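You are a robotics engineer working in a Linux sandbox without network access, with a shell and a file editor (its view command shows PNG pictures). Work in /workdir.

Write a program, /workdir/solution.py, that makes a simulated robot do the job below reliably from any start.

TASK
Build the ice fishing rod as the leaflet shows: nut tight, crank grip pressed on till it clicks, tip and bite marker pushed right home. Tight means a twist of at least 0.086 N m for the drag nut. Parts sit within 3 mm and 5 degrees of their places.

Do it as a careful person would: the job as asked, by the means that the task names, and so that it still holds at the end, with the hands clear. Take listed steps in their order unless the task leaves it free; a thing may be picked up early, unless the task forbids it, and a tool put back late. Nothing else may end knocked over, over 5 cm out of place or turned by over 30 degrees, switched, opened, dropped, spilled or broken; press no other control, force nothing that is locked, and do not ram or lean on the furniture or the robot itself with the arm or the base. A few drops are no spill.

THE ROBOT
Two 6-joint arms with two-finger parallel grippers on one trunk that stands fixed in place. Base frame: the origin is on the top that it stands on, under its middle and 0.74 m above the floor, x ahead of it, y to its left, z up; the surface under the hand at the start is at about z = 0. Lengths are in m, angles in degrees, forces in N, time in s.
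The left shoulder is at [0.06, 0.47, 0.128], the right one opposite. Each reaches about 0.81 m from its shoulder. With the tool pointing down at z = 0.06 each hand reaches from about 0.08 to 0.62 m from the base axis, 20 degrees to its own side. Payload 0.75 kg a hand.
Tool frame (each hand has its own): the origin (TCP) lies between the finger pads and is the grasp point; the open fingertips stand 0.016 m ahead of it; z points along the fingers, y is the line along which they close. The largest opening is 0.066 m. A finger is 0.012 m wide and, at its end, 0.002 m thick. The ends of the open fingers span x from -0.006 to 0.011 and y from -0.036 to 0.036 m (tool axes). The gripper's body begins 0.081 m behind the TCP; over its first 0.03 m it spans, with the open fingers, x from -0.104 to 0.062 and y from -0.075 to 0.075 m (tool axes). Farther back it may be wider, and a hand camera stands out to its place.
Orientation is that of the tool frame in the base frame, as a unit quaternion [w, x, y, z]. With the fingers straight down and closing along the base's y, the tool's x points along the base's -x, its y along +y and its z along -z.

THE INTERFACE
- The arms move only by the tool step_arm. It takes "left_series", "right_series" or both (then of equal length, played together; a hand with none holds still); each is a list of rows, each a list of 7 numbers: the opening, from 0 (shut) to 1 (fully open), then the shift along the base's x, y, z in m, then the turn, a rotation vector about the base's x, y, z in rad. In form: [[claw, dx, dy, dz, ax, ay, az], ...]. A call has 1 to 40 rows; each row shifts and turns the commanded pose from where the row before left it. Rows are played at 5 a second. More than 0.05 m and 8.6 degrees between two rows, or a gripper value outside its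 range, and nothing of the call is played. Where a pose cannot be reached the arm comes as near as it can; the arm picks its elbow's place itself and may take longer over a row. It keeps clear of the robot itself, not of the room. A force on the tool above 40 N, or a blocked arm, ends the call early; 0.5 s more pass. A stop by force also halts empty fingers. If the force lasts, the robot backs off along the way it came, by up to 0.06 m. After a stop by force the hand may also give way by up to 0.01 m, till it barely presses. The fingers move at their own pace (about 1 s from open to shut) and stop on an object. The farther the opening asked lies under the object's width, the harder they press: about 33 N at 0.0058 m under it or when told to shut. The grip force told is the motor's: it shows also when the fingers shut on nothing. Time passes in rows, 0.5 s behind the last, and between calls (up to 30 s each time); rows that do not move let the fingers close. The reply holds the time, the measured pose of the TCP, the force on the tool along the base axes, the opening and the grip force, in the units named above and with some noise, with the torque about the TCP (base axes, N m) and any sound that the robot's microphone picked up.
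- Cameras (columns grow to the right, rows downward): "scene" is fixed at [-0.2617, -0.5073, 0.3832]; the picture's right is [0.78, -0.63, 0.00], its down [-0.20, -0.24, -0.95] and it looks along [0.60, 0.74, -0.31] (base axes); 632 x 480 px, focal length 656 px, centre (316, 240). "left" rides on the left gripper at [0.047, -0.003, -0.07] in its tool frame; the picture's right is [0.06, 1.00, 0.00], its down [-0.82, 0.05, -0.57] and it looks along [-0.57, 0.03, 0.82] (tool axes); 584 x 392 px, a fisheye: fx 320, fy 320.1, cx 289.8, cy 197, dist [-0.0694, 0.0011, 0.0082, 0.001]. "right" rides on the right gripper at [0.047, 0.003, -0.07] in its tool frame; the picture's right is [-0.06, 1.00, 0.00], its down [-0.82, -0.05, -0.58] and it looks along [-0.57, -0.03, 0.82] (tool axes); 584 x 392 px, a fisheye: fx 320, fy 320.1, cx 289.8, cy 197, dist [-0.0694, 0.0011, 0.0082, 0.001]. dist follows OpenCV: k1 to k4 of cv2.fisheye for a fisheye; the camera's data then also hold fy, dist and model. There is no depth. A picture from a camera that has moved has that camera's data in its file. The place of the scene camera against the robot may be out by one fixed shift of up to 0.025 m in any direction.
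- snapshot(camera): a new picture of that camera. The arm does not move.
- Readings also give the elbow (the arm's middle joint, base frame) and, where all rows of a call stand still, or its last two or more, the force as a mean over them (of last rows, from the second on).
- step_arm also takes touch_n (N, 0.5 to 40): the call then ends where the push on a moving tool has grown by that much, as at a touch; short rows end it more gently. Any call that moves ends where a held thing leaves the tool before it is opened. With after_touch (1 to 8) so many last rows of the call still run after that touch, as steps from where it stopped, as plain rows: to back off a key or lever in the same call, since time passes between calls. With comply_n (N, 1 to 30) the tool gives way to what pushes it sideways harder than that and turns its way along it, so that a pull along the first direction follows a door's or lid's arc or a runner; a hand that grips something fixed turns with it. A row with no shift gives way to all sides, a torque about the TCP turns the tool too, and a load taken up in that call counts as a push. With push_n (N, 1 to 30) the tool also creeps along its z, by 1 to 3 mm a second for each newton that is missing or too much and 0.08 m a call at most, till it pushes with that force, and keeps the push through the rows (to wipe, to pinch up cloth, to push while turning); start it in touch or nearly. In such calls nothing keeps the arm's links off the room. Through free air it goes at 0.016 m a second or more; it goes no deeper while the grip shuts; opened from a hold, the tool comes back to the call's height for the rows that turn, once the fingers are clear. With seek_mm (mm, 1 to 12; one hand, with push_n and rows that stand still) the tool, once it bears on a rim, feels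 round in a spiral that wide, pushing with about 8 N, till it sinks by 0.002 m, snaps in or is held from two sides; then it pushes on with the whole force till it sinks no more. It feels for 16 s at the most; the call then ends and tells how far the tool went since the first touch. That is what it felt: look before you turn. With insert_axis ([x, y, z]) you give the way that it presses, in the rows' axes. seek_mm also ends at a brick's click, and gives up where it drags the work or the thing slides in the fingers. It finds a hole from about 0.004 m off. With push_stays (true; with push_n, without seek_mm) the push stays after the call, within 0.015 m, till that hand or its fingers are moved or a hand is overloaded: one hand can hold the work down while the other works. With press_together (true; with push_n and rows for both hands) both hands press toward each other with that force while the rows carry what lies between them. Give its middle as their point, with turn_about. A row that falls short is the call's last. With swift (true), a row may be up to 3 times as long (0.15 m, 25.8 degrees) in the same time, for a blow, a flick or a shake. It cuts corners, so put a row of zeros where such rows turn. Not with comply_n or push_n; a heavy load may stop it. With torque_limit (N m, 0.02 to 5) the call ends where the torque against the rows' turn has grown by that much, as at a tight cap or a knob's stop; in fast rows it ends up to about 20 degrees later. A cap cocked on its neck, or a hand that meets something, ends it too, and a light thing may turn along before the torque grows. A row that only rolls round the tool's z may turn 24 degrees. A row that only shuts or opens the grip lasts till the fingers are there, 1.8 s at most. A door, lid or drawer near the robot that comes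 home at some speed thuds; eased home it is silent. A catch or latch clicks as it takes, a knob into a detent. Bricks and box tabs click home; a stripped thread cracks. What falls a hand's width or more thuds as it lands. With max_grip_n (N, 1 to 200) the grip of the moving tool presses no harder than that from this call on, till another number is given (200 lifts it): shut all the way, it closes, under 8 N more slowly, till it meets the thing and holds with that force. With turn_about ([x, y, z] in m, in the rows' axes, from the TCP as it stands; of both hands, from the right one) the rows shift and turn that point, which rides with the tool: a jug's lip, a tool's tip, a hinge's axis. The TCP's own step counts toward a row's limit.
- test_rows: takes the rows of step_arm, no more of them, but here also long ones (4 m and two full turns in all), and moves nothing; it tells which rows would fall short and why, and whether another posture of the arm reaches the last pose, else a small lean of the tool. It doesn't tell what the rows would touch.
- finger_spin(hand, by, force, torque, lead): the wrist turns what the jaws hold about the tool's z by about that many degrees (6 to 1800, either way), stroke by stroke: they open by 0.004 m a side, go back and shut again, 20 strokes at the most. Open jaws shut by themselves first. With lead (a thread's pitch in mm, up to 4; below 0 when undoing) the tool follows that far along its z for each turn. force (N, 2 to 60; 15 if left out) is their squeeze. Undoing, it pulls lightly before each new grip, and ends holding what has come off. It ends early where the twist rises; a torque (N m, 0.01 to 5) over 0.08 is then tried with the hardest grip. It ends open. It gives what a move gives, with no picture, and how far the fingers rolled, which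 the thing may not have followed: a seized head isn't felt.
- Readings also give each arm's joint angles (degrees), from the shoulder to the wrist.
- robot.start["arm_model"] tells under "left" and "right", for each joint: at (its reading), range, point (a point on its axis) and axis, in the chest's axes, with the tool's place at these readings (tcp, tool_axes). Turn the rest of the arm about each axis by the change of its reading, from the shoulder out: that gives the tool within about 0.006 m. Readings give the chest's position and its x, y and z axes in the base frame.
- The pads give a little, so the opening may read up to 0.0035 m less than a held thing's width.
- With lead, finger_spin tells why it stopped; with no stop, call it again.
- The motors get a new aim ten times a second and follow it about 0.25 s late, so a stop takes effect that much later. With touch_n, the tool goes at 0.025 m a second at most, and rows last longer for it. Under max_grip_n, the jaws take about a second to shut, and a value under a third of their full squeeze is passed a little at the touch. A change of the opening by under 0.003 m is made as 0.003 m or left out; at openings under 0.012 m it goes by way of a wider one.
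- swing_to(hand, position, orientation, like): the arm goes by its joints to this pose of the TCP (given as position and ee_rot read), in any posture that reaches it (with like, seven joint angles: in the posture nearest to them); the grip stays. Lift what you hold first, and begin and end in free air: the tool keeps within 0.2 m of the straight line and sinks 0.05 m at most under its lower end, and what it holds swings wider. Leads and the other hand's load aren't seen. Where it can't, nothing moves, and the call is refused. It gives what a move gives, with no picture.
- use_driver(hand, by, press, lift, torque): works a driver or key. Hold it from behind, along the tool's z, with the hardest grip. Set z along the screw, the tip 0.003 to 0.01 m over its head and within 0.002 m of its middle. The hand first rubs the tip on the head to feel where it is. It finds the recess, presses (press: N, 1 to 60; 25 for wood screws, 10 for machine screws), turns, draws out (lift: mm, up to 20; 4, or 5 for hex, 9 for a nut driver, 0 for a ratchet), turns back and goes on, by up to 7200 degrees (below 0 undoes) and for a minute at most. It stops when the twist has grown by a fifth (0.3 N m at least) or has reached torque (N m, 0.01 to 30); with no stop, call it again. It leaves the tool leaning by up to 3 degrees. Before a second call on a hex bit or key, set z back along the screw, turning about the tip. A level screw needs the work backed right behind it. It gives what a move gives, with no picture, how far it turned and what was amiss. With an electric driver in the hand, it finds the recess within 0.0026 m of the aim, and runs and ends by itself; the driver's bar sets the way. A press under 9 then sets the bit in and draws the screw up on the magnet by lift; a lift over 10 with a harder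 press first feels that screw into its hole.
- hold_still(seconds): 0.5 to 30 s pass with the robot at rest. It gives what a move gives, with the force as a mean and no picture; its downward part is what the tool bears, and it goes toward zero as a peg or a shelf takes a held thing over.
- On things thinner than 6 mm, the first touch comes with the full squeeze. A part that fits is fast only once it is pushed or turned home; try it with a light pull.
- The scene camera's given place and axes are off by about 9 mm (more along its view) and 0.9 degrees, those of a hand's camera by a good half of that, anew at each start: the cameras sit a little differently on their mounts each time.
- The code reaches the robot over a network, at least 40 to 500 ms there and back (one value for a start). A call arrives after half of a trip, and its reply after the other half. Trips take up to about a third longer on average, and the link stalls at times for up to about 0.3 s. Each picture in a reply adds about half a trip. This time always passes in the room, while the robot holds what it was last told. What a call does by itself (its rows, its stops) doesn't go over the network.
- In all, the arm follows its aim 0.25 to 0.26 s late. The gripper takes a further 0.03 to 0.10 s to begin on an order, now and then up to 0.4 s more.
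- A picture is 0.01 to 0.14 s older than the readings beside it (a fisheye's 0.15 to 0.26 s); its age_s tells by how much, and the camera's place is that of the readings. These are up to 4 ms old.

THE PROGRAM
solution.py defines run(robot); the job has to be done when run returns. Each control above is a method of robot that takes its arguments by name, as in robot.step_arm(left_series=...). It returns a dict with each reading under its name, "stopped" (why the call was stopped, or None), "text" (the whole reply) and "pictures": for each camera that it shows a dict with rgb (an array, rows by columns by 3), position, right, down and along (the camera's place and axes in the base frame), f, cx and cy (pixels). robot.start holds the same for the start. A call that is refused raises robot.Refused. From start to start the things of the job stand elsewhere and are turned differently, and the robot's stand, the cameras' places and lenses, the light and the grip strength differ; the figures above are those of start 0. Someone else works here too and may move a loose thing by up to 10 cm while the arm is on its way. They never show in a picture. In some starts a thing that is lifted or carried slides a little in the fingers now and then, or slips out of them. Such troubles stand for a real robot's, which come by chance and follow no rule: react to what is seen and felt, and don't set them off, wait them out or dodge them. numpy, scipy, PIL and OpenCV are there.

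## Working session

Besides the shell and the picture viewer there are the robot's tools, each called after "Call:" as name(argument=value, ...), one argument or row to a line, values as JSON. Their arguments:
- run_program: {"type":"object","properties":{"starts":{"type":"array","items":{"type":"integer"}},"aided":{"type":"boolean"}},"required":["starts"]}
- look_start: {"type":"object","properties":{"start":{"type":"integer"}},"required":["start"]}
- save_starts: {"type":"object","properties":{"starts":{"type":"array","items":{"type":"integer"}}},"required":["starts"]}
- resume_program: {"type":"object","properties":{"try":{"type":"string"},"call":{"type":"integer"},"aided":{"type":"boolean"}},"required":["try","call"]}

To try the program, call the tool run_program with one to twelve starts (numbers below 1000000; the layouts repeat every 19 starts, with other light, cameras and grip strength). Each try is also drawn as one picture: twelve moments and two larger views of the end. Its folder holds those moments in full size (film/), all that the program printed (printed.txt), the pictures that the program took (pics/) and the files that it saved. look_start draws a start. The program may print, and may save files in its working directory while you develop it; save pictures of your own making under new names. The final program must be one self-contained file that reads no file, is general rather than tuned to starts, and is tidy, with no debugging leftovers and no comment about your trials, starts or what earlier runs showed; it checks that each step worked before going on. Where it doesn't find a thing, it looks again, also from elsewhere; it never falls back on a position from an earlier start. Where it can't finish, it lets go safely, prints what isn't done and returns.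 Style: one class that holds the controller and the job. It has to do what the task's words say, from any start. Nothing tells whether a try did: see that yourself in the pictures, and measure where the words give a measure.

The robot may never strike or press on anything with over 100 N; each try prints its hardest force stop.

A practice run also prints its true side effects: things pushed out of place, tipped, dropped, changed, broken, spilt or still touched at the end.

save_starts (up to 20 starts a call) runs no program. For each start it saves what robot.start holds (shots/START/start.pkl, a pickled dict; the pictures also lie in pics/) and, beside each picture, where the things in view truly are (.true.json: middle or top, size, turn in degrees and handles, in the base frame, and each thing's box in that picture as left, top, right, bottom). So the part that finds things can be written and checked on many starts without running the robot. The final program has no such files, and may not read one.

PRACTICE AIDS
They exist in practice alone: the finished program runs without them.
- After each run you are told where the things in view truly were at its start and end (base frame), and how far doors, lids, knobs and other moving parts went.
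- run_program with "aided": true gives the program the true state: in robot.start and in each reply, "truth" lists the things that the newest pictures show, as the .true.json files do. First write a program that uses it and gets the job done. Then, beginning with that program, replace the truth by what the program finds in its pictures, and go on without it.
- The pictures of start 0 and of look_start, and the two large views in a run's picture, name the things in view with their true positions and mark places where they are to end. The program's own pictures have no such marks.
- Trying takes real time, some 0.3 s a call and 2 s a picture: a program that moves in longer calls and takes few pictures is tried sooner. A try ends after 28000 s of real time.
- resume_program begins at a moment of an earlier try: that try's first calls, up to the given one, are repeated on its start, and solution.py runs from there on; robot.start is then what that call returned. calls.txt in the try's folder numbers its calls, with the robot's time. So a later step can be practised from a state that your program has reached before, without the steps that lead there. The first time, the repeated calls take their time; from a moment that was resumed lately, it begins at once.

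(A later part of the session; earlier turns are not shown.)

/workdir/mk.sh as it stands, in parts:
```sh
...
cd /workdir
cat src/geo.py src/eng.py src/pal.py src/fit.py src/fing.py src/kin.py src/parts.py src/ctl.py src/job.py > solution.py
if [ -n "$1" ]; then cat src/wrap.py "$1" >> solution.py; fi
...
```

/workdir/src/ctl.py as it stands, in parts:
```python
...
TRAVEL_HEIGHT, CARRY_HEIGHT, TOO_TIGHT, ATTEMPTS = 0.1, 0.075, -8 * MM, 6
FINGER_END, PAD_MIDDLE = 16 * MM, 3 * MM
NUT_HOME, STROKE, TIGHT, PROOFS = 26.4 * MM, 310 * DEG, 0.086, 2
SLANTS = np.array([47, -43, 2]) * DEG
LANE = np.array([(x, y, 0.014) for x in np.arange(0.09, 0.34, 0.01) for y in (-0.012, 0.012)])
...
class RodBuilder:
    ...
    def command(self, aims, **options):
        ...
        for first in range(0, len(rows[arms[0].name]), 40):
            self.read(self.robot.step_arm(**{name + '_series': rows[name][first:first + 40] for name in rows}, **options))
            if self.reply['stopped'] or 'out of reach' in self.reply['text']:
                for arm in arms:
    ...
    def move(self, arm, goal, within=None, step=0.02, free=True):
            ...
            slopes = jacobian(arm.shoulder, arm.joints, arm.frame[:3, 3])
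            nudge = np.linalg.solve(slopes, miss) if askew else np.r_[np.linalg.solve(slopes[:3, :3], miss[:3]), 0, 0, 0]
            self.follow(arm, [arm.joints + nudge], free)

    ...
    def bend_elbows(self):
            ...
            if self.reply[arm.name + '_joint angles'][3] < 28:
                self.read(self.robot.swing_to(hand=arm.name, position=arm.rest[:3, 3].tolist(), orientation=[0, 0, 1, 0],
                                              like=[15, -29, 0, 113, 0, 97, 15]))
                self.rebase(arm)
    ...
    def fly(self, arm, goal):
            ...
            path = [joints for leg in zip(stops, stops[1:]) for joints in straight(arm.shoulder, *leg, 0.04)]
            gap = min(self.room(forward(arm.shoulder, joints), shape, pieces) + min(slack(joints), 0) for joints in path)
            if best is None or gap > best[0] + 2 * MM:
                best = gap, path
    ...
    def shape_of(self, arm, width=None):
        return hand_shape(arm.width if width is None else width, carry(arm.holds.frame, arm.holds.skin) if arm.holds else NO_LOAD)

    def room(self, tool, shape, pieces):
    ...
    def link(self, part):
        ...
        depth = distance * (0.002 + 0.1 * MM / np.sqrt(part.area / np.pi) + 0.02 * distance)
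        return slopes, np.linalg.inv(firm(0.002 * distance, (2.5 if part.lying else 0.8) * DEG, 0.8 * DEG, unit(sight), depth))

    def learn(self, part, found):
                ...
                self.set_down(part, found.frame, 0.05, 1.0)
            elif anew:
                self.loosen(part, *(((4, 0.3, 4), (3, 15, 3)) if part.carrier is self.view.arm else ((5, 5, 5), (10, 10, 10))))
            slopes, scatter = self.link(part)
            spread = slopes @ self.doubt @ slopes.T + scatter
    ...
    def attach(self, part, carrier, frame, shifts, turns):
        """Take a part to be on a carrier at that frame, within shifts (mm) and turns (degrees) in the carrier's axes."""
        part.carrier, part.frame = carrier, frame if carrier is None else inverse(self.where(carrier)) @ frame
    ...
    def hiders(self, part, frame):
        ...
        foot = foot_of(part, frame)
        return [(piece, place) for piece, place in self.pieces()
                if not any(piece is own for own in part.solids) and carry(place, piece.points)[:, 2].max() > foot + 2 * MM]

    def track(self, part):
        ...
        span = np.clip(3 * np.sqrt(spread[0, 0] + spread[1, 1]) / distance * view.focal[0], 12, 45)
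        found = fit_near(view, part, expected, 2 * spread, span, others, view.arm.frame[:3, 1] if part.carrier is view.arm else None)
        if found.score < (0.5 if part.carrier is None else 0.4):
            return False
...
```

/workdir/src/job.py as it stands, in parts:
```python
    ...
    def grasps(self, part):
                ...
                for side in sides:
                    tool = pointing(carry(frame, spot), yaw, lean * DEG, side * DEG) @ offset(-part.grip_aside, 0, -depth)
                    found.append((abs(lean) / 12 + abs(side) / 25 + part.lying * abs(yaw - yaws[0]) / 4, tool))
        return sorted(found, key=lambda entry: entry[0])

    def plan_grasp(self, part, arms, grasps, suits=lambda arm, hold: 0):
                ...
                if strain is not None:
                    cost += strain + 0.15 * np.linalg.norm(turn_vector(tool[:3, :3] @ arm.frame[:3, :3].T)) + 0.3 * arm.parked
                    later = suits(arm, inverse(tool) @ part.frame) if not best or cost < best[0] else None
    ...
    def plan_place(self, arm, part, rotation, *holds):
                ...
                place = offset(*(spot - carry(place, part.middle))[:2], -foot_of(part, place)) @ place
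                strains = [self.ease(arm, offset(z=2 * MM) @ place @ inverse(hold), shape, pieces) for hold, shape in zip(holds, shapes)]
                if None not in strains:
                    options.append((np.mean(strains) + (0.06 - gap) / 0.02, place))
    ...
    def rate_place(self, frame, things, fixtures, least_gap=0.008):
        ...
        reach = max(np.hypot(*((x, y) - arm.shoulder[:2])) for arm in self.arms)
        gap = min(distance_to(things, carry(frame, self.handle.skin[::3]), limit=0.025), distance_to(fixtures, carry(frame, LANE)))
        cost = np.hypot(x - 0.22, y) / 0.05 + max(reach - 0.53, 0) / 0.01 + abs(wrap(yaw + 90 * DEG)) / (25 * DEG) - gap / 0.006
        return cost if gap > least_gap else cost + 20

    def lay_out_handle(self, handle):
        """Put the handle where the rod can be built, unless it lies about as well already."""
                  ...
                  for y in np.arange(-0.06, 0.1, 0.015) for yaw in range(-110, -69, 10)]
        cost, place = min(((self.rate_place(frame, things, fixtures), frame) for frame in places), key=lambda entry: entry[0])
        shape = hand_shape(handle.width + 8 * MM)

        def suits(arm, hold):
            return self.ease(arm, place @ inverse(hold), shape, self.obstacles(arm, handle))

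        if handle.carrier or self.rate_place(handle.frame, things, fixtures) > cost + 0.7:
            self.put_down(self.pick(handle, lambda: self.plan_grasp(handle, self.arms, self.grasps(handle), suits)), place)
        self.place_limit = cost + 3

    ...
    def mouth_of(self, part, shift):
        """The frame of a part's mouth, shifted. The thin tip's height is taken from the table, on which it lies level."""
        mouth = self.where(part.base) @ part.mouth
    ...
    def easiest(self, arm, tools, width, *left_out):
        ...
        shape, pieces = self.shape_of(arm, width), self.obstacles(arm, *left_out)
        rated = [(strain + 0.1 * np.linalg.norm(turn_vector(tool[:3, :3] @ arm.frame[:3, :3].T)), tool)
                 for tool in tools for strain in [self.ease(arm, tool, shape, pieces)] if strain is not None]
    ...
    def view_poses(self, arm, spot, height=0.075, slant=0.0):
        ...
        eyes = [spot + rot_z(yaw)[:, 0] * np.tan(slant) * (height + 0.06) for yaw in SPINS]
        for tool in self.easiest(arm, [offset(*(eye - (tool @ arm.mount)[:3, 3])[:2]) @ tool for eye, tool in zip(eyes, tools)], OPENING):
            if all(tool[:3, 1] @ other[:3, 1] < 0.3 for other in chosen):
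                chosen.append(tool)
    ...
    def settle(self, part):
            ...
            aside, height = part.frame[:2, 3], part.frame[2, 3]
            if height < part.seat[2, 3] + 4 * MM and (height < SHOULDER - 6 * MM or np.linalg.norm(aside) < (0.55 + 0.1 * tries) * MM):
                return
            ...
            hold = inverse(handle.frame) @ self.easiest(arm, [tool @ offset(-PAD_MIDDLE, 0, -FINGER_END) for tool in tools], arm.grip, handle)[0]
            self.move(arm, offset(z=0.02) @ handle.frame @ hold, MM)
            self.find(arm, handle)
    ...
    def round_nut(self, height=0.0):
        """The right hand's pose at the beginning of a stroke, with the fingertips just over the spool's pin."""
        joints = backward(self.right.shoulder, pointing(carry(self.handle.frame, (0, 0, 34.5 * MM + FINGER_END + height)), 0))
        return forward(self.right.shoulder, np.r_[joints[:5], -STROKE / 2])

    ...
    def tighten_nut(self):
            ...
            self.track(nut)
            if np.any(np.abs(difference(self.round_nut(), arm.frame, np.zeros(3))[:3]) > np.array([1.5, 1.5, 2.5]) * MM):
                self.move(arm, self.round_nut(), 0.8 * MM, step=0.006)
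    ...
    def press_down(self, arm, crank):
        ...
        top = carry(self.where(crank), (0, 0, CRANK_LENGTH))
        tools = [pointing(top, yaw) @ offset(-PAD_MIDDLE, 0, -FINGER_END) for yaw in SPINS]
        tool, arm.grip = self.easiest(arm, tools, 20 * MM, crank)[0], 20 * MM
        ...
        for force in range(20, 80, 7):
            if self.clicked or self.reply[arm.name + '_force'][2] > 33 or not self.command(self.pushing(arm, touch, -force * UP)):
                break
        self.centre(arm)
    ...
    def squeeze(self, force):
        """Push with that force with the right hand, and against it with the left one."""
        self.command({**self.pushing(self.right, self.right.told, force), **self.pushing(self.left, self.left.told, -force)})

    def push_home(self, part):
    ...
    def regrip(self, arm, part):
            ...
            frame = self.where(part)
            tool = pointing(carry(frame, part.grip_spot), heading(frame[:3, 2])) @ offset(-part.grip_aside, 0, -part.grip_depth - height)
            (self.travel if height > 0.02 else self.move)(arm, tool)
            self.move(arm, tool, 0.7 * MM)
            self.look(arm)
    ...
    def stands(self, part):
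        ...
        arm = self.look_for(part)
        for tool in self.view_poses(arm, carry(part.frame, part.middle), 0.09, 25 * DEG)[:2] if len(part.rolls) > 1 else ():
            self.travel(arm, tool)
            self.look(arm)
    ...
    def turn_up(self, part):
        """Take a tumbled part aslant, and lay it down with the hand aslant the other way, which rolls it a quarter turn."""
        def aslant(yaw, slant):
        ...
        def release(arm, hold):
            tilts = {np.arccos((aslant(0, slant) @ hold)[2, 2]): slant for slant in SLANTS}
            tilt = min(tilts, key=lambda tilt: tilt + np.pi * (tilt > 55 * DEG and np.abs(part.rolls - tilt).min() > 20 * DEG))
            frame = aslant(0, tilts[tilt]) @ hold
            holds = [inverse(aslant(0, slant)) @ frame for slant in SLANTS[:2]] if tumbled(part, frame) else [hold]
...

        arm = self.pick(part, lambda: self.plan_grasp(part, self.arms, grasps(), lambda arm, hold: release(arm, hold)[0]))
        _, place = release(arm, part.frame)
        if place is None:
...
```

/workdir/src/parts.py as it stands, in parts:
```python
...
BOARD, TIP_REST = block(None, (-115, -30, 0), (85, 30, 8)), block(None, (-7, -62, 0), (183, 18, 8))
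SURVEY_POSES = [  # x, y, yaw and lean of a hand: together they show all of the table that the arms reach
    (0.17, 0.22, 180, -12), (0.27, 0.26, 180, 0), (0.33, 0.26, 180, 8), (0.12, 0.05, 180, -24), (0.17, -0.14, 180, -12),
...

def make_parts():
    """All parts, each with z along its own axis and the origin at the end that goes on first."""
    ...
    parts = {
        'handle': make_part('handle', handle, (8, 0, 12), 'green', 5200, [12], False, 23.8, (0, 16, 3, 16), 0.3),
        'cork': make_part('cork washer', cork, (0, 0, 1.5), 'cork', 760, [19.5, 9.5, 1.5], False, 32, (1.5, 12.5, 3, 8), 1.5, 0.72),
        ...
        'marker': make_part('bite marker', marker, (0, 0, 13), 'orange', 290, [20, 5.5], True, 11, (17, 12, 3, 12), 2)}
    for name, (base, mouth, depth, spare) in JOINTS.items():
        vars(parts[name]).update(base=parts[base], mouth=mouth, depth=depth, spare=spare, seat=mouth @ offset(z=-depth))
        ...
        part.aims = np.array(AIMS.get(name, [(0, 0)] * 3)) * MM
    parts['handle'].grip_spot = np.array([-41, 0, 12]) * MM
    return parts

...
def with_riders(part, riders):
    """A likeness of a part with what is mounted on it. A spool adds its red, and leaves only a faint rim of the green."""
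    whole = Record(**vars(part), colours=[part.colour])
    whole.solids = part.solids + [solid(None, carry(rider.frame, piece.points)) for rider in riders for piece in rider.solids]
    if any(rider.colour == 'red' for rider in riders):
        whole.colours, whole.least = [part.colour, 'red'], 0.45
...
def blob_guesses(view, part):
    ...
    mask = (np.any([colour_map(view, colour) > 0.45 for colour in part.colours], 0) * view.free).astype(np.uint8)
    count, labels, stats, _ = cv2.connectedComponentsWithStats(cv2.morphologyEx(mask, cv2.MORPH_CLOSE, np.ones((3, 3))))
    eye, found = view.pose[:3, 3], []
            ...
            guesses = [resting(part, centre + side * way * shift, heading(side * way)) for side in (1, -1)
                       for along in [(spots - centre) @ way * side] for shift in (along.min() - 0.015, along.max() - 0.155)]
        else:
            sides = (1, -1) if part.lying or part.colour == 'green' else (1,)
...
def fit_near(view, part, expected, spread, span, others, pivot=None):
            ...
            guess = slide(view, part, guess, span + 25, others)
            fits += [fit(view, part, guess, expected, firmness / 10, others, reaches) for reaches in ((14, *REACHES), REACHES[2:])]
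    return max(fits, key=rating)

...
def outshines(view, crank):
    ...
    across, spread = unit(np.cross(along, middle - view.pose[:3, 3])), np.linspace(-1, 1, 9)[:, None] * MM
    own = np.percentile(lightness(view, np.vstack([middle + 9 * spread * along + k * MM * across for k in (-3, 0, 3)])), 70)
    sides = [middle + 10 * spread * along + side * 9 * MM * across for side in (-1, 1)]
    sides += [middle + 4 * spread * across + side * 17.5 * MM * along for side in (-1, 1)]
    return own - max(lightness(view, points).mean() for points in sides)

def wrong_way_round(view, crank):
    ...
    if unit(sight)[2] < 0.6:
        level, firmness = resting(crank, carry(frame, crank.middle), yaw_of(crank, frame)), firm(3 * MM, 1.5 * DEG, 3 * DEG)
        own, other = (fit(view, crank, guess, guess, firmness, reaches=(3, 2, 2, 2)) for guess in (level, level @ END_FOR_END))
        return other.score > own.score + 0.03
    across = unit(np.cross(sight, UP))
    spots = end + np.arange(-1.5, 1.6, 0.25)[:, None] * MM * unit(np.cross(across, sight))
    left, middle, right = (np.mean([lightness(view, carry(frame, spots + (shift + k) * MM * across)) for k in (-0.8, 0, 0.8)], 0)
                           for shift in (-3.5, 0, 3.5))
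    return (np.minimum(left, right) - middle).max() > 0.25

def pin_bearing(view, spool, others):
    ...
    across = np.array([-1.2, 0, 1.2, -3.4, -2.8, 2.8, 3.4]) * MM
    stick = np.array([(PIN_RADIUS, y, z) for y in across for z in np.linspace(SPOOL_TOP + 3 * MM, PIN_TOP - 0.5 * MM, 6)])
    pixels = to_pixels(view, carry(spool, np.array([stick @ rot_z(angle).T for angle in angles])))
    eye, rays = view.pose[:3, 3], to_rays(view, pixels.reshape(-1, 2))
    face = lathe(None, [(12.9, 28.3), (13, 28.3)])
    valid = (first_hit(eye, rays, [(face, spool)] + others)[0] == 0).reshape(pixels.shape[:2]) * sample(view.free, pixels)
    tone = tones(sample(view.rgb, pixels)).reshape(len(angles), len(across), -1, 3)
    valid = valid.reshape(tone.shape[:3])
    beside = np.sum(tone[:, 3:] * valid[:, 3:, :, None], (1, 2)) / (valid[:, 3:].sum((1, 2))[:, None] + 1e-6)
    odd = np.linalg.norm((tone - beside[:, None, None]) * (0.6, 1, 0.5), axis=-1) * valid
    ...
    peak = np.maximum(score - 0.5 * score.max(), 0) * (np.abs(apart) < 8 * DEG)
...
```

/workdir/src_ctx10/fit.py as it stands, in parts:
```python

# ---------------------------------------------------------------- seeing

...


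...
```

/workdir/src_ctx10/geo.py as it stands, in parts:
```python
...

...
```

```bash
cd /workdir && rm -rf src_pre_tidy && cp -r src src_pre_tidy && cat > /tmp/e7.py <<'EOF'
from ed import *
f='src/geo.py'
sub(f,'from types import','''"""Builds the ice fishing rod as its leaflet shows, with two arms and the cameras on their hands.

Parts are found by fitting the outlines of their shapes to the pictures. Each is brought to its place by sight and
pushed home by feel, and each step is checked before the next one begins. Lengths are in m and angles in rad, unless a
table or a function says otherwise; a frame is a 4 x 4 matrix.
"""
from types import''')
f='src/pal.py'
sub(f,'CONTRAST =','''

# ---------------------------------------------------------------- seeing

CONTRAST =''')
f='src/fit.py'
sub(f,'''# ---------------------------------------------------------------- seeing

''','')
sub(f,'''    return np.linalg.norm((tone - usual - light * SHADING) / spread / (1 - np.minimum(light, 0) * (0, 0.7, 0.7)), axis=-1)
''','''    widening = 1 - np.minimum(light, 0) * (0, 0.7, 0.7)
    return np.linalg.norm((tone - usual - light * SHADING) / spread / widening, axis=-1)
''')
between(f,'    clear, slope = clearness(marks, (colours','    peak = np.zeros','''    inner, outer = (colours[:, :-12] + colours[:, 2:-10]) / 2, (colours[:, 10:-2] + colours[:, 12:]) / 2
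    clear, slope = clearness(marks, inner, outer, colours[:, 7:-5] - colours[:, 5:-7])
''')
f='src/kin.py'
between(f,'    lift = np.arctan2(np.hypot','    rest = (rot_z','''    fold = np.arctan2(FOREARM * np.sin(bend), UPPER_ARM + FOREARM * np.cos(bend))
    lift = np.arctan2(np.hypot(*wrist[:2]), wrist[2]) - fold
''')
f='src/parts.py'
between(f,'SURVEY_POSES = [','def make_parts():','''SURVEY_POSES = [  # x, y, yaw and lean (degrees) of a hand: together they show all of the table that the arms reach
    (0.17, 0.22, 180, -12), (0.27, 0.26, 180, 0), (0.33, 0.26, 180, 8), (0.12, 0.05, 180, -24),
    (0.17, -0.14, 180, -12), (0.3, -0.14, 180, 4), (0.34, -0.14, 135, -12), (0.3, -0.22, 90, -24),
    (0.12, -0.2, 180, -24), (0.3, -0.38, 90, -24), (0.34, -0.38, 180, -24), (0.34, 0.46, 180, -24),
    (0.34, 0.38, 225, -12), (0.3, 0.3, 270, -24), (0.3, 0.05, 180, -12)]


def make_part(title, solids, middle, colour, area, levels, width, spot, grip, lying=False, tilt=1, least=0.6):
    """A part, from measures in mm.

    For finding it: its middle, its main colour and that colour's area, the heights of its middle at rest, whether its
    axis then lies level, by how many degrees it may then tilt, and the least merit of a sighting.
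    For gripping it: its width at the spot that is gripped, and a grip that tells how far that spot is to lie ahead of
    the TCP and beside it, and from how far above the hand takes its last look.
    """
    depth, aside, above = np.array(grip) * MM
    return Record(title=title, solids=solids, skin=skin(solids), middle=np.array(middle) * MM, colour=colour,
                  area=area * MM * MM, levels=np.array(levels) * MM, laid_out=2 if colour in ('black', 'white') else 1,
                  lying=lying, tilt=tilt, least=least, width=width * MM, grip_spot=np.array(spot) * MM,
                  grip_depth=depth, grip_aside=aside, grip_above=above,
                  frame=None, carrier=None, home=None, touched=False, fallen=False, merit=0.0, missed=[], hitches=0)


''')
between(f,"        'handle': make_part('handle'","    for name, (base, mouth","""        'handle': make_part('handle', handle, middle=(8, 0, 12), colour='green', area=5200, levels=[12],
                            width=23.8, spot=(-41, 0, 12), grip=(16, 3, 16), tilt=0.3),
        'cork': make_part('cork washer', cork, middle=(0, 0, 1.5), colour='cork', area=760, levels=[19.5, 9.5, 1.5],
                          width=32, spot=(0, 0, 1.5), grip=(12.5, 3, 8), tilt=1.5, least=0.72),
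        'spool': make_part('spool', spool, middle=(0, 0, 11), colour='red', area=2700, levels=[11],
                           width=58, spot=(0, 0, 4), grip=(16, 3, 13), tilt=0.3),
        'brass': make_part('brass washer', brass, middle=(0, 0, 1), colour='brass', area=320, levels=[19, 9, 1],
                           width=22, spot=(0, 0, 1), grip=(13, 3, 8), tilt=1.5),
        'nut': make_part('drag nut', nut, middle=(0, 0, 10), colour='black', area=520, levels=[10, 18],
                         width=25, spot=(0, 0, 8), grip=(16, 0, 10)),
        'crank': make_part('crank grip', crank, middle=(0, 0, 12.5), colour='white', area=300, levels=[6.5, 14.5],
                           width=13, spot=(0, 0, 18), grip=(12.8, 3, 12), lying=True, tilt=5, least=0.45),
        'tip': make_part('tip', tip, middle=(0, 0, 45), colour='yellow', area=620, levels=[20, 6],
                         width=14, spot=(0, 0, 44), grip=(11, 3, 14), lying=True, tilt=0.5),
        'marker': make_part('bite marker', marker, middle=(0, 0, 13), colour='orange', area=290, levels=[20, 5.5],
                            width=11, spot=(0, 0, 17), grip=(12, 3, 12), lying=True, tilt=2)}
""")
sub(f,"    parts['handle'].grip_spot = np.array([-41, 0, 12]) * MM\n","")
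between(f,'    """A likeness of a part with',"    if any(rider.colour == 'red'",'''    """A likeness of a part with what is mounted on it. A spool adds its red, and hides most of the green."""
    covers = [solid(None, carry(rider.frame, piece.points)) for rider in riders for piece in rider.solids]
    whole = Record(**vars(part), colours=[part.colour])
    whole.solids = part.solids + covers
''')
sub(f,'''                       for along in [(spots - centre) @ way * side] for shift in (along.min() - 0.015, along.max() - 0.155)]''','''                       for along in [(spots - centre) @ way * side]
                       for shift in (along.min() - 0.015, along.max() - 0.155)]''')
sub(f,'''firmness / 10, others, reaches) for reaches in''','''firmness / 10, others, reaches)
                     for reaches in''')
sub(f,'''    own = np.percentile(lightness(view, np.vstack([middle + 9 * spread * along + k * MM * across for k in (-3, 0, 3)])), 70)
''','''    body = np.vstack([middle + 9 * spread * along + k * MM * across for k in (-3, 0, 3)])
''')
sub(f,"    return own - max(lightness(view, points).mean() for points in sides)","    return np.percentile(lightness(view, body), 70) - max(lightness(view, points).mean() for points in sides)")
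between(f,'        level, firmness = resting(crank','        return other.score >','''        level = resting(crank, carry(frame, crank.middle), yaw_of(crank, frame))
        own, other = (fit(view, crank, guess, guess, firm(3 * MM, 1.5 * DEG, 3 * DEG), reaches=(3, 2, 2, 2))
                      for guess in (level, level @ END_FOR_END))
''')
between(f,'    left, middle, right = (np.mean','    return (np.minimum(left, right)','''    strips = [[carry(frame, spots + (shift + k) * MM * across) for k in (-0.8, 0, 0.8)] for shift in (-3.5, 0, 3.5)]
    left, middle, right = (np.mean([lightness(view, line) for line in strip], 0) for strip in strips)
''')
sub(f,'''    stick = np.array([(PIN_RADIUS, y, z) for y in across for z in np.linspace(SPOOL_TOP + 3 * MM, PIN_TOP - 0.5 * MM, 6)])
''','''    heights = np.linspace(SPOOL_TOP + 3 * MM, PIN_TOP - 0.5 * MM, 6)
    stick = np.array([(PIN_RADIUS, y, z) for y in across for z in heights])
''')
sub(f,'''    valid = (first_hit(eye, rays, [(face, spool)] + others)[0] == 0).reshape(pixels.shape[:2]) * sample(view.free, pixels)
''','''    on_face = (first_hit(eye, rays, [(face, spool)] + others)[0] == 0).reshape(pixels.shape[:2])
''')
sub(f,"    valid = valid.reshape(tone.shape[:3])\n","    valid = (on_face * sample(view.free, pixels)).reshape(tone.shape[:3])\n")
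sub(f,'''    return angles[np.argmax(score)] + peak @ apart / (peak.sum() + 1e-9), score.max() - score[np.abs(apart) > 15 * DEG].max()''','''    bearing = angles[np.argmax(score)] + peak @ apart / (peak.sum() + 1e-9)
    return bearing, score.max() - score[np.abs(apart) > 15 * DEG].max()''')
f='src/ctl.py'
sub(f,'''            self.read(self.robot.step_arm(**{name + '_series': rows[name][first:first + 40] for name in rows}, **options))
''','''            series = {name + '_series': rows[name][first:first + 40] for name in rows}
            self.read(self.robot.step_arm(**series, **options))
''')
sub(f,'''            nudge = np.linalg.solve(slopes, miss) if askew else np.r_[np.linalg.solve(slopes[:3, :3], miss[:3]), 0, 0, 0]
''','''            used = 6 if askew else 3
            nudge = np.pad(np.linalg.solve(slopes[:used, :used], miss[:used]), (0, 6 - used))
''')
sub(f,'''position=arm.rest[:3, 3].tolist(), orientation=[0, 0, 1, 0],
                                              like=''','''position=arm.rest[:3, 3].tolist(),
                                              orientation=[0, 0, 1, 0], like=''')
sub(f,'''+ min(slack(joints), 0) for joints in path)''','''+ min(slack(joints), 0)
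                      for joints in path)''')
sub(f,'''        return hand_shape(arm.width if width is None else width, carry(arm.holds.frame, arm.holds.skin) if arm.holds else NO_LOAD)
''','''        load = carry(arm.holds.frame, arm.holds.skin) if arm.holds else NO_LOAD
        return hand_shape(arm.width if width is None else width, load)
''')
sub(f,'''        return slopes, np.linalg.inv(firm(0.002 * distance, (2.5 if part.lying else 0.8) * DEG, 0.8 * DEG, unit(sight), depth))
''','''        tilt = (2.5 if part.lying else 0.8) * DEG
        return slopes, np.linalg.inv(firm(0.002 * distance, tilt, 0.8 * DEG, unit(sight), depth))
''')
sub(f,'''            elif anew:
                self.loosen(part, *(((4, 0.3, 4), (3, 15, 3)) if part.carrier is self.view.arm else ((5, 5, 5), (10, 10, 10))))
''','''            elif anew and part.carrier is self.view.arm:
                self.loosen(part, (4, 0.3, 4), (3, 15, 3))
            elif anew:
                self.loosen(part, (5, 5, 5), (10, 10, 10))
''')
sub(f,"within shifts (mm) and turns (degrees) in the carrier's axes.","within shifts (mm) and turns (degrees) along its axes.")
sub(f,'''        return [(piece, place) for piece, place in self.pieces()
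                if not any(piece is own for own in part.solids) and carry(place, piece.points)[:, 2].max() > foot + 2 * MM]''','''        others = [(piece, place) for piece, place in self.pieces() if not any(piece is own for own in part.solids)]
        return [(piece, place) for piece, place in others if carry(place, piece.points)[:, 2].max() > foot + 2 * MM]''')
sub(f,'''        found = fit_near(view, part, expected, 2 * spread, span, others, view.arm.frame[:3, 1] if part.carrier is view.arm else None)
''','''        pivot = view.arm.frame[:3, 1] if part.carrier is view.arm else None
        found = fit_near(view, part, expected, 2 * spread, span, others, pivot)
''')
f='src/job.py'
sub(f,'''                    tool = pointing(carry(frame, spot), yaw, lean * DEG, side * DEG) @ offset(-part.grip_aside, 0, -depth)
                    found.append((abs(lean) / 12 + abs(side) / 25 + part.lying * abs(yaw - yaws[0]) / 4, tool))
''','''                    tool = pointing(carry(frame, spot), yaw, lean * DEG, side * DEG)
                    cost = abs(lean) / 12 + abs(side) / 25 + part.lying * abs(yaw - yaws[0]) / 4
                    found.append((cost, tool @ offset(-part.grip_aside, 0, -depth)))
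''')
sub(f,"cost += strain + 0.15 * np.linalg.norm(turn_vector(tool[:3, :3] @ arm.frame[:3, :3].T)) + 0.3 * arm.parked","cost += strain + 0.15 * angle_between(tool, arm.frame) + 0.3 * arm.parked")
sub(f,"(strain + 0.1 * np.linalg.norm(turn_vector(tool[:3, :3] @ arm.frame[:3, :3].T)), tool)","(strain + 0.1 * angle_between(tool, arm.frame), tool)")
sub('src/geo.py','def swing(start, end):','''def angle_between(frame, other):
    return np.linalg.norm(turn_vector(frame[:3, :3] @ other[:3, :3].T))


def swing(start, end):''')
sub(f,'''@ place @ inverse(hold), shape, pieces) for hold, shape in zip(holds, shapes)]''','''@ place @ inverse(hold), shape, pieces)
                           for hold, shape in zip(holds, shapes)]''')
between(f,'        gap = min(distance_to(things, carry(frame, self.handle.skin','        return cost if gap > least_gap','''        gap = min(distance_to(things, carry(frame, self.handle.skin[::3]), limit=0.025),
                  distance_to(fixtures, carry(frame, LANE)))
        askew = abs(wrap(yaw + 90 * DEG))
        cost = np.hypot(x - 0.22, y) / 0.05 + max(reach - 0.53, 0) / 0.01 + askew / (25 * DEG) - gap / 0.006
''')
sub(f,'''        cost, place = min(((self.rate_place(frame, things, fixtures), frame) for frame in places), key=lambda entry: entry[0])
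''','''        costs = [self.rate_place(frame, things, fixtures) for frame in places]
        cost, place = min(costs), places[np.argmin(costs)]
''')
sub(f,'''            self.put_down(self.pick(handle, lambda: self.plan_grasp(handle, self.arms, self.grasps(handle), suits)), place)
''','''            arm = self.pick(handle, lambda: self.plan_grasp(handle, self.arms, self.grasps(handle), suits))
            self.put_down(arm, place)
''')
sub(f,"The thin tip's height is taken from the table, on which it lies level.","The thin tip's height is that of a rod that lies level.")
sub(f,'''        for tool in self.easiest(arm, [offset(*(eye - (tool @ arm.mount)[:3, 3])[:2]) @ tool for eye, tool in zip(eyes, tools)], OPENING):
''','''        tools = [offset(*(eye - (tool @ arm.mount)[:3, 3])[:2]) @ tool for eye, tool in zip(eyes, tools)]
        for tool in self.easiest(arm, tools, OPENING):
''')
between(f,'            if height < part.seat[2, 3] + 4 * MM and','            self.move(arm, offset(z=0.02) @ handle.frame @ hold, MM)','''            centred = np.linalg.norm(aside) < (0.55 + 0.1 * tries) * MM
            if height < part.seat[2, 3] + 4 * MM and (height < SHOULDER - 6 * MM or centred):
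                return
            level = height if height > SHOULDER + 3 * MM else SHOULDER - 0.5 * MM
            spot = np.append(-unit(aside) * min(tries, 3) * 0.4 * MM, level)
            tools = [handle.frame @ pointing(spot, heading(aside) + side * 90 * DEG) @ BY_THE_TIPS for side in (-1, 1)]
            arm.grip = min(part.width + 6 * MM, OPENING)
            hold = inverse(handle.frame) @ self.easiest(arm, tools, arm.grip, handle)[0]
''')
sub(f,"pointing(top, yaw) @ offset(-PAD_MIDDLE, 0, -FINGER_END) for","pointing(top, yaw) @ BY_THE_TIPS for")
sub('src/ctl.py',"FINGER_END, PAD_MIDDLE = 16 * MM, 3 * MM\n","FINGER_END, PAD_MIDDLE = 16 * MM, 3 * MM\nBY_THE_TIPS = offset(-PAD_MIDDLE, 0, -FINGER_END)\n")
sub(f,'''        joints = backward(self.right.shoulder, pointing(carry(self.handle.frame, (0, 0, 34.5 * MM + FINGER_END + height)), 0))
''','''        spot = carry(self.handle.frame, (0, 0, 34.5 * MM + FINGER_END + height))
        joints = backward(self.right.shoulder, pointing(spot, 0))
''')
sub(f,"if np.any(np.abs(difference(self.round_nut(), arm.frame, np.zeros(3))[:3]) > np.array([1.5, 1.5, 2.5]) * MM):","if np.any(np.abs(self.round_nut() - arm.frame)[:3, 3] > np.array([1.5, 1.5, 2.5]) * MM):")
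sub(f,'''            if self.clicked or self.reply[arm.name + '_force'][2] > 33 or not self.command(self.pushing(arm, touch, -force * UP)):
''','''            enough = self.clicked or self.reply[arm.name + '_force'][2] > 33
            if enough or not self.command(self.pushing(arm, touch, -force * UP)):
''')
sub(f,'''self.right.told, force), **self.pushing''','''self.right.told, force),
                      **self.pushing''')
sub(f,'''            tool = pointing(carry(frame, part.grip_spot), heading(frame[:3, 2])) @ offset(-part.grip_aside, 0, -part.grip_depth - height)
''','''            tool = pointing(carry(frame, part.grip_spot), heading(frame[:3, 2]))
            tool = tool @ offset(-part.grip_aside, 0, -part.grip_depth - height)
''')
sub(f,'''        for tool in self.view_poses(arm, carry(part.frame, part.middle), 0.09, 25 * DEG)[:2] if len(part.rolls) > 1 else ():
''','''        if len(part.rolls) == 1:
            return not tumbled(part, part.frame)
        for tool in self.view_poses(arm, carry(part.frame, part.middle), 0.09, 25 * DEG)[:2]:
''')
sub(f,"Take a tumbled part aslant, and lay it down with the hand aslant the other way, which rolls it a quarter turn.","Roll a tumbled part a quarter turn: take it aslant, and lay it down with the hand aslant the other way.")
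sub(f,'''            tilt = min(tilts, key=lambda tilt: tilt + np.pi * (tilt > 55 * DEG and np.abs(part.rolls - tilt).min() > 20 * DEG))
''','''            steady = [tilt for tilt in tilts if tilt < 55 * DEG or np.abs(part.rolls - tilt).min() < 20 * DEG]
            tilt = min(steady or tilts)
''')
sub(f,'''        arm = self.pick(part, lambda: self.plan_grasp(part, self.arms, grasps(), lambda arm, hold: release(arm, hold)[0]))
''','''        def suits(arm, hold):
            return release(arm, hold)[0]

        arm = self.pick(part, lambda: self.plan_grasp(part, self.arms, grasps(), suits))
''')
EOF
python /tmp/e7.py && ./mk.sh && awk 'length>120 {print FNR": "$0}' solution.py; cat > /tmp/t.py <<'EOF'
import ast,re
src=open('solution.py').read(); tree=ast.parse(src)
names=[n.id for n in ast.walk(tree) if isinstance(n,ast.Name) and isinstance(n.ctx,ast.Load)]+[n.attr for n in ast.walk(tree) if isinstance(n,ast.Attribute) and isinstance(n.ctx,ast.Load)]
for n in ast.walk(tree):
    if isinstance(n,ast.FunctionDef):
        if n.name not in names: print('unused def',n.name)
        loads={x.id for x in ast.walk(n) if isinstance(x,ast.Name) and isinstance(x.ctx,ast.Load)}
        stores={x.id for x in ast.walk(n) if isinstance(x,ast.Name) and isinstance(x.ctx,ast.Store)}|{a.arg for a in n.args.args}
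        u=stores-loads-{'_','self'}
        if u: print('unused local',n.name,u)
for n in tree.body:
    if isinstance(n,ast.Assign):
        for t in ast.walk(n.targets[0]):
            if isinstance(t,ast.Name) and t.id not in names: print('unused const',t.id)
import builtins
defined={n.id for n in ast.walk(tree) if isinstance(n,ast.Name) and isinstance(n.ctx,ast.Store)}|{n.name for n in ast.walk(tree) if isinstance(n,(ast.FunctionDef,ast.ClassDef))}|{a.arg for a in ast.walk(tree) if isinstance(a,ast.arg)}|set(dir(builtins))|{(a.asname or a.name) for a in ast.walk(tree) if isinstance(a,ast.alias)}
print('undefined',{n.id for n in ast.walk(tree) if isinstance(n,ast.Name)}-defined)
attrs={n.attr for n in ast.walk(tree) if isinstance(n,ast.Attribute) and isinstance(n.ctx,ast.Store)}|{k.arg for n in ast.walk(tree) if isinstance(n,ast.Call) and getattr(n.func,'id','')=='Record' for k in n.keywords}
print('attrs never read',attrs-set(names))
import symtable
def walk(t):
    for c in t.get_children():
        for s in c.get_symbols():
            if s.is_global() and s.get_name() not in top and not hasattr(builtins,s.get_name()): print('global?',c.get_name(),s.get_name())
        walk(c)
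T=symtable.symtable(src,'s','exec'); top={s.get_name() for s in T.get_symbols() if s.is_assigned() or s.is_imported() or s.is_namespace()}; walk(T)
EOF
python /tmp/t.py; cp /tmp/t.py lint.py
```

```text
1992 solution.py
unused local blob_guesses {'count'}
unused def run
unused def __init__
undefined {'mishap'}
attrs never read {None}
```

```bash
cd /workdir && sed -i 's/    count, labels, stats, _ = cv2.connected/    _, labels, stats, _ = cv2.connected/' src/parts.py && cat > /tmp/t.py <<'EOF'
import numpy as np,pickle
def load(d):
    g={}; exec(''.join(open(f'/workdir/{d}/{n}.py').read() for n in 'geo eng pal fit fing kin parts ctl job'.split()),g); return g
A,B=load('src_pre_tidy'),load('src')
a,b=A['make_parts'](),B['make_parts']()
for k in a:
    assert set(vars(a[k]))==set(vars(b[k]))
    for n,v in vars(a[k]).items():
        if n in('solids','base'): continue
        w=getattr(b[k],n)
        if not (np.allclose(v,w) if isinstance(v,(np.ndarray,float)) else v==w): print(k,n,v,w)
def state(G,run,tag,n):
    R=G['RodBuilder']; s=R.__new__(R); vars(s).update(pickle.load(open(f'/workdir/runs/{run}/state_{tag}.pkl','rb')))
    p=pickle.load(open(f'/workdir/runs/{run}/p{n:03d}.pkl','rb')); arm=getattr(s,p['arm']); arm.told=p['told']; arm.width=p['width']; s.view=None; s.locate_arms()
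    s.view=v=G['make_view'](p['pic'],arm.frame@arm.mount); v.arm=arm; G['mask_fingers'](v,arm.width,arm.frame); return s
for n in range(46,58):
    out=[]
    for G in (A,B):
        s=state(G,'054_start74','nut',n); r=[s.track(s.parts['crank']),s.search(s.parts['crank']),s.track(s.parts['spool']),s.search(s.parts['tip'])]
        out.append(np.r_[r,s.parts['crank'].frame.ravel(),s.parts['tip'].frame.ravel(),G['pin_bearing'](s.view,s.where(s.parts['spool']),[]),s.errors])
    print(n,out[0][:4],np.abs(out[0]-out[1]).max())
EOF
python /tmp/t.py; ./mk.sh exp/all.py
```

```text
46 [0. 0. 1. 0.] 0.0
47 [0. 0. 1. 0.] 0.0
48 [0. 0. 1. 0.] 0.0
49 [0. 0. 1. 0.] 0.0
50 [0. 0. 1. 0.] 0.0
51 [0. 0. 1. 0.] 0.0
52 [1. 1. 0. 0.] 0.0
53 [1. 1. 0. 0.] 0.0
54 [1. 1. 0. 0.] 0.0
55 [1. 0. 0. 0.] 0.0
56 [0. 0. 0. 0.] 0.0
57 [0. 1. 1. 0.] 0.0
2088 solution.py
```

```bash
cd /workdir && ./mk.sh exp/drop2.py
```

```text
2106 solution.py
```

Call:
run_program(
  starts=[76,83,84,85,86,87],
  aided=true,
)

```text
start 76: the program ran to its end; ended at 573 s after 417 calls; force stops 0; side effects: none; picture: runs/056_start76/film.png
truly, at the start (base frame, m): rod handle middle [0.166, 0.079, 0.02], turned -108.0 degrees; cork washer middle [0.365, 0.205, 0.02], turned -79.0 degrees; red line spool middle [0.203, -0.164, 0.012], turned 157.0 degrees; brass washer middle [0.375, 0.151, 0.019], turned -79.0 degrees; yellow rod tip middle [0.371, -0.058, 0.02], turned -123.0 degrees; bite marker middle [0.339, -0.025, 0.02], turned -123.0 degrees; drag nut middle [0.229, 0.296, 0.007], turned -95.0 degrees; crank grip middle [0.335, 0.43, 0.006], turned 140.0 degrees; tip rest middle [0.36, -0.033, 0.011], turned -123.0 degrees; leaflet middle [0.567, 0.046, 0.133],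 turned -88.0 degrees; parts board middle [0.362, 0.219, 0.012], turned -79.0 degrees
truly, at the end (base frame, m): rod handle middle [0.259, 0.049, 0.02], turned -100.0 degrees; red line spool middle [0.254, 0.017, 0.023], turned -150.0 degrees; brass washer middle [0.254, 0.017, 0.026], turned 6.0 degrees; yellow rod tip middle [0.371, -0.058, 0.02], turned -123.0 degrees; bite marker middle [0.341, -0.022, 0.02], turned -122.0 degrees; drag nut middle [0.317, -0.053, 0.013], turned -178.0 degrees; crank grip middle [0.335, 0.43, 0.006], turned 140.0 degrees; parts board middle [0.362, 0.219, 0.012], turned -79.0 degrees; ice fishing lure middle [0.58, -0.45, 0.006], turned -88.0 degrees; woolly hat middle [0.571, 0.598, 0.093], turned -75.0 degrees; ice fishing lure middle [0.62, -0.37, 0.006], turned -101.0 degrees
Mishap: stopped in row 4 (left hand): the held thing left the tool; the commanded pose is now the 
Mishap: the left hand has no room where it is to go
Mishap: the left hand has no room where it is to go
Mishap: the left hand has no room where it is to go
Mishap: the left hand has no room where it is to go
Mishap: the left hand has no room where it is to go
Not done: drag nut, crank grip, tip, bite marker

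start 83: the program ran to its end; ended at 968 s after 768 calls; force stops 0; side effects: none; picture: runs/056_start83/film.png
truly, at the start (base frame, m): rod handle middle [0.189, 0.001, 0.02], turned 46.0 degrees; cork washer middle [0.41, 0.152, 0.02], turned -93.0 degrees; red line spool middle [0.065, -0.174, 0.012], turned -95.0 degrees; brass washer middle [0.408, 0.097, 0.019], turned -93.0 degrees; yellow rod tip middle [0.392, -0.156, 0.02], turned -99.0 degrees; bite marker middle [0.35, -0.138, 0.02], turned -99.0 degrees; drag nut middle [0.336, 0.095, 0.007], turned -139.0 degrees; crank grip middle [0.511, 0.162, 0.006], turned -152.0 degrees; leaflet middle [0.583, -0.168, 0.133], turned -85.0 degrees; tip rest middle [0.372, -0.137, 0.011], turned -99.0 degrees; parts board middle [0.411, 0.167, 0.012], turned -93.0 degrees
truly, at the end (base frame, m): rod handle middle [0.193, 0.029, 0.02], turned -93.0 degrees; red line spool middle [0.192, -0.003, 0.023], turned -21.0 degrees; brass washer middle [0.192, -0.004, 0.026], turned 30.0 degrees; yellow rod tip middle [0.183, -0.156, 0.013], turned -93.0 degrees; bite marker middle [0.177, -0.268, 0.011], turned -93.0 degrees; drag nut middle [0.192, -0.004, 0.034], turned -48.0 degrees; crank grip middle [0.213, -0.011, 0.038], turned 52.0 degrees; parts board middle [0.41, 0.169, 0.012], turned -93.0 degrees; tip rest middle [0.374, -0.138, 0.011], turned -99.0 degrees; woolly hat middle [0.621, 0.448, 0.093], turned -75.0 degrees; leaflet middle [0.583, -0.168, 0.133], turned -85.0 degrees
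The rod is built.

start 84: the program ran to its end; ended at 1290 s after 1030 calls; force stops 0; side effects: none; picture: runs/056_start84/film.png
truly, at the start (base frame, m): rod handle middle [0.203, 0.219, 0.02], turned 6.0 degrees; cork washer middle [0.441, 0.273, 0.02], turned -67.0 degrees; red line spool middle [0.257, -0.094, 0.012], turned 74.0 degrees; brass washer middle [0.463, 0.222, 0.019], turned -67.0 degrees; yellow rod tip middle [0.442, 0.037, 0.02], turned -78.0 degrees; bite marker middle [0.396, 0.039, 0.02], turned -78.0 degrees; drag nut middle [0.262, 0.337, 0.007], turned 32.0 degrees; crank grip middle [0.339, 0.462, 0.006], turned 160.0 degrees; parts board middle [0.435, 0.286, 0.012], turned -67.0 degrees; ice fishing lure middle [0.63, -0.4, 0.006], turned -88.0 degrees; ice fishing lure middle [0.67, -0.32, 0.006], turned -101.0 degrees; leaflet middle [0.632, 0.199, 0.133], turned -89.0 degrees; cloudberry jar middle [0.68, -0.72, 0.053], turned -127.0 degrees; woolly hat middle [0.62, 0.648, 0.093], turned -75.0 degrees
truly, at the end (base frame, m): rod handle middle [0.192, 0.031, 0.02], turned -91.0 degrees; red line spool middle [0.191, -0.002, 0.023], turned 164.0 degrees; brass washer middle [0.191, -0.002, 0.026], turned 95.0 degrees; yellow rod tip middle [0.188, -0.155, 0.013], turned -91.0 degrees; bite marker middle [0.186, -0.266, 0.011], turned -91.0 degrees; drag nut middle [0.192, -0.002, 0.034], turned -44.0 degrees; crank grip middle [0.169, 0.004, 0.038], turned -47.0 degrees; parts board middle [0.435, 0.286, 0.012], turned -67.0 degrees; ice fishing lure middle [0.63, -0.4, 0.006], turned -88.0 degrees
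The rod is built.

start 85: the program ran to its end; ended at 1224 s after 860 calls; force stops 0; side effects: none; picture: runs/056_start85/film.png
truly, at the start (base frame, m): rod handle middle [0.187, 0.159, 0.02], turned 126.0 degrees; cork washer middle [0.401, 0.116, 0.02], turned -89.0 degrees; red line spool middle [0.15, -0.032, 0.012], turned 69.0 degrees; brass washer middle [0.402, 0.061, 0.019], turned -89.0 degrees; yellow rod tip middle [0.372, -0.097, 0.02], turned -64.0 degrees; bite marker middle [0.327, -0.107, 0.02], turned -64.0 degrees; drag nut middle [0.4, 0.161, 0.015], turned -89.0 degrees; crank grip middle [0.346, 0.33, 0.006], turned -179.0 degrees; tip rest middle [0.345, -0.094, 0.011], turned -64.0 degrees; leaflet middle [0.57, 0.014, 0.133], turned -88.0 degrees; parts board middle [0.401, 0.131, 0.012], turned -89.0 degrees; woolly hat middle [0.621, 0.448, 0.093], turned -75.0 degrees
truly, at the end (base frame, m): rod handle middle [0.216, 0.063, 0.02], turned -89.0 degrees; red line spool middle [0.216, 0.031, 0.023], turned 127.0 degrees; brass washer middle [0.216, 0.031, 0.026], turned 158.0 degrees; yellow rod tip middle [0.218, -0.123, 0.013], turned -90.0 degrees; bite marker middle [0.219, -0.234, 0.011], turned -90.0 degrees; drag nut middle [0.216, 0.03, 0.034], turned -153.0 degrees; crank grip middle [0.203, 0.049, 0.038], turned -141.0 degrees; parts board middle [0.401, 0.131, 0.012], turned -89.0 degrees; tip rest middle [0.346, -0.093, 0.011], turned -64.0 degrees; woolly hat middle [0.621, 0.448, 0.093], turned -75.0 degrees
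The rod is built.

start 86: the program ran to its end; ended at 1339 s after 866 calls; force stops 0; side effects: none; picture: runs/056_start86/film.png
truly, at the start (base frame, m): rod handle middle [0.126, -0.01, 0.02], turned -107.0 degrees; cork washer middle [0.36, 0.035, 0.02], turned -96.0 degrees; red line spool middle [0.107, -0.289, 0.012], turned 18.0 degrees; brass washer middle [0.354, -0.02, 0.019], turned -96.0 degrees; yellow rod tip middle [0.317, -0.21, 0.02], turned -93.0 degrees; bite marker middle [0.273, -0.196, 0.02], turned -93.0 degrees; drag nut middle [0.322, 0.252, 0.007], turned -96.0 degrees; crank grip middle [0.391, 0.271, 0.006], turned -98.0 degrees; parts board middle [0.361, 0.049, 0.012], turned -96.0 degrees; tip rest middle [0.295, -0.194, 0.011], turned -93.0 degrees; leaflet middle [0.555, -0.19, 0.133], turned -86.0 degrees; woolly hat middle [0.571, 0.398, 0.093], turned -75.0 degrees
truly, at the end (base frame, m): rod handle middle [0.228, 0.048, 0.02], turned -100.0 degrees; red line spool middle [0.222, 0.016, 0.023], turned 146.0 degrees; brass washer middle [0.222, 0.016, 0.026], turned -170.0 degrees; yellow rod tip middle [0.317, -0.21, 0.02], turned -93.0 degrees; bite marker middle [0.273, -0.196, 0.02], turned -93.0 degrees; drag nut middle [0.222, 0.015, 0.034], turned -3.0 degrees; crank grip middle [0.214, 0.039, 0.031], turned -62.0 degrees; tip rest middle [0.295, -0.194, 0.011], turned -93.0 degrees; woolly hat middle [0.571, 0.398, 0.093], turned -75.0 degrees; leaflet middle [0.555, -0.19, 0.133], turned -86.0 degrees
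Mishap: the fingers did not close on the brass washer
Mishap: the spool's pin is not seen
Mishap: the fingers did not close on the crank grip
Mishap: the fingers did not close on the crank grip
Mishap: the spool's pin is not seen
Mishap: the spool's pin is not seen
Not done: crank grip, tip, bite marker

start 87: the program ran to its end; ended at 1448 s after 969 calls; force stops 0; side effects: none; picture: runs/056_start87/film.png
truly, at the start (base frame, m): rod handle middle [0.26, 0.105, 0.02], turned -148.0 degrees; cork washer middle [0.372, 0.366, 0.02], turned -116.0 degrees; red line spool middle [0.31, -0.202, 0.012], turned -43.0 degrees; brass washer middle [0.348, 0.317, 0.019], turned -116.0 degrees; yellow rod tip middle [0.479, 0.014, 0.02], turned -83.0 degrees; bite marker middle [0.433, 0.02, 0.02], turned -83.0 degrees; drag nut middle [0.377, 0.225, 0.007], turned -179.0 degrees; crank grip middle [0.551, 0.406, 0.006], turned 12.0 degrees; parts board middle [0.379, 0.38, 0.012], turned -116.0 degrees; tip rest middle [0.455, 0.026, 0.011], turned -83.0 degrees; leaflet middle [0.636, 0.098, 0.133], turned -90.0 degrees
truly, at the end (base frame, m): rod handle middle [0.174, 0.078, 0.02], turned -93.0 degrees; red line spool middle [0.172, 0.045, 0.023], turned 10.0 degrees; brass washer middle [0.173, 0.045, 0.026], turned 142.0 degrees; yellow rod tip middle [0.164, -0.108, 0.013], turned -93.0 degrees; bite marker middle [0.287, -0.067, 0.006], turned 60.0 degrees; drag nut middle [0.173, 0.045, 0.034], turned -53.0 degrees; crank grip middle [0.195, 0.049, 0.038], turned -33.0 degrees; parts board middle [0.377, 0.38, 0.012], turned -117.0 degrees
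Mishap: the bite marker is not seen in the hand
Mishap: the bite marker is not seen in the hand
Mishap: the bite marker is not seen in the hand
Mishap: the bite marker is not seen in the hand
Mishap: the bite marker is not seen in the hand
Not done: bite marker
```

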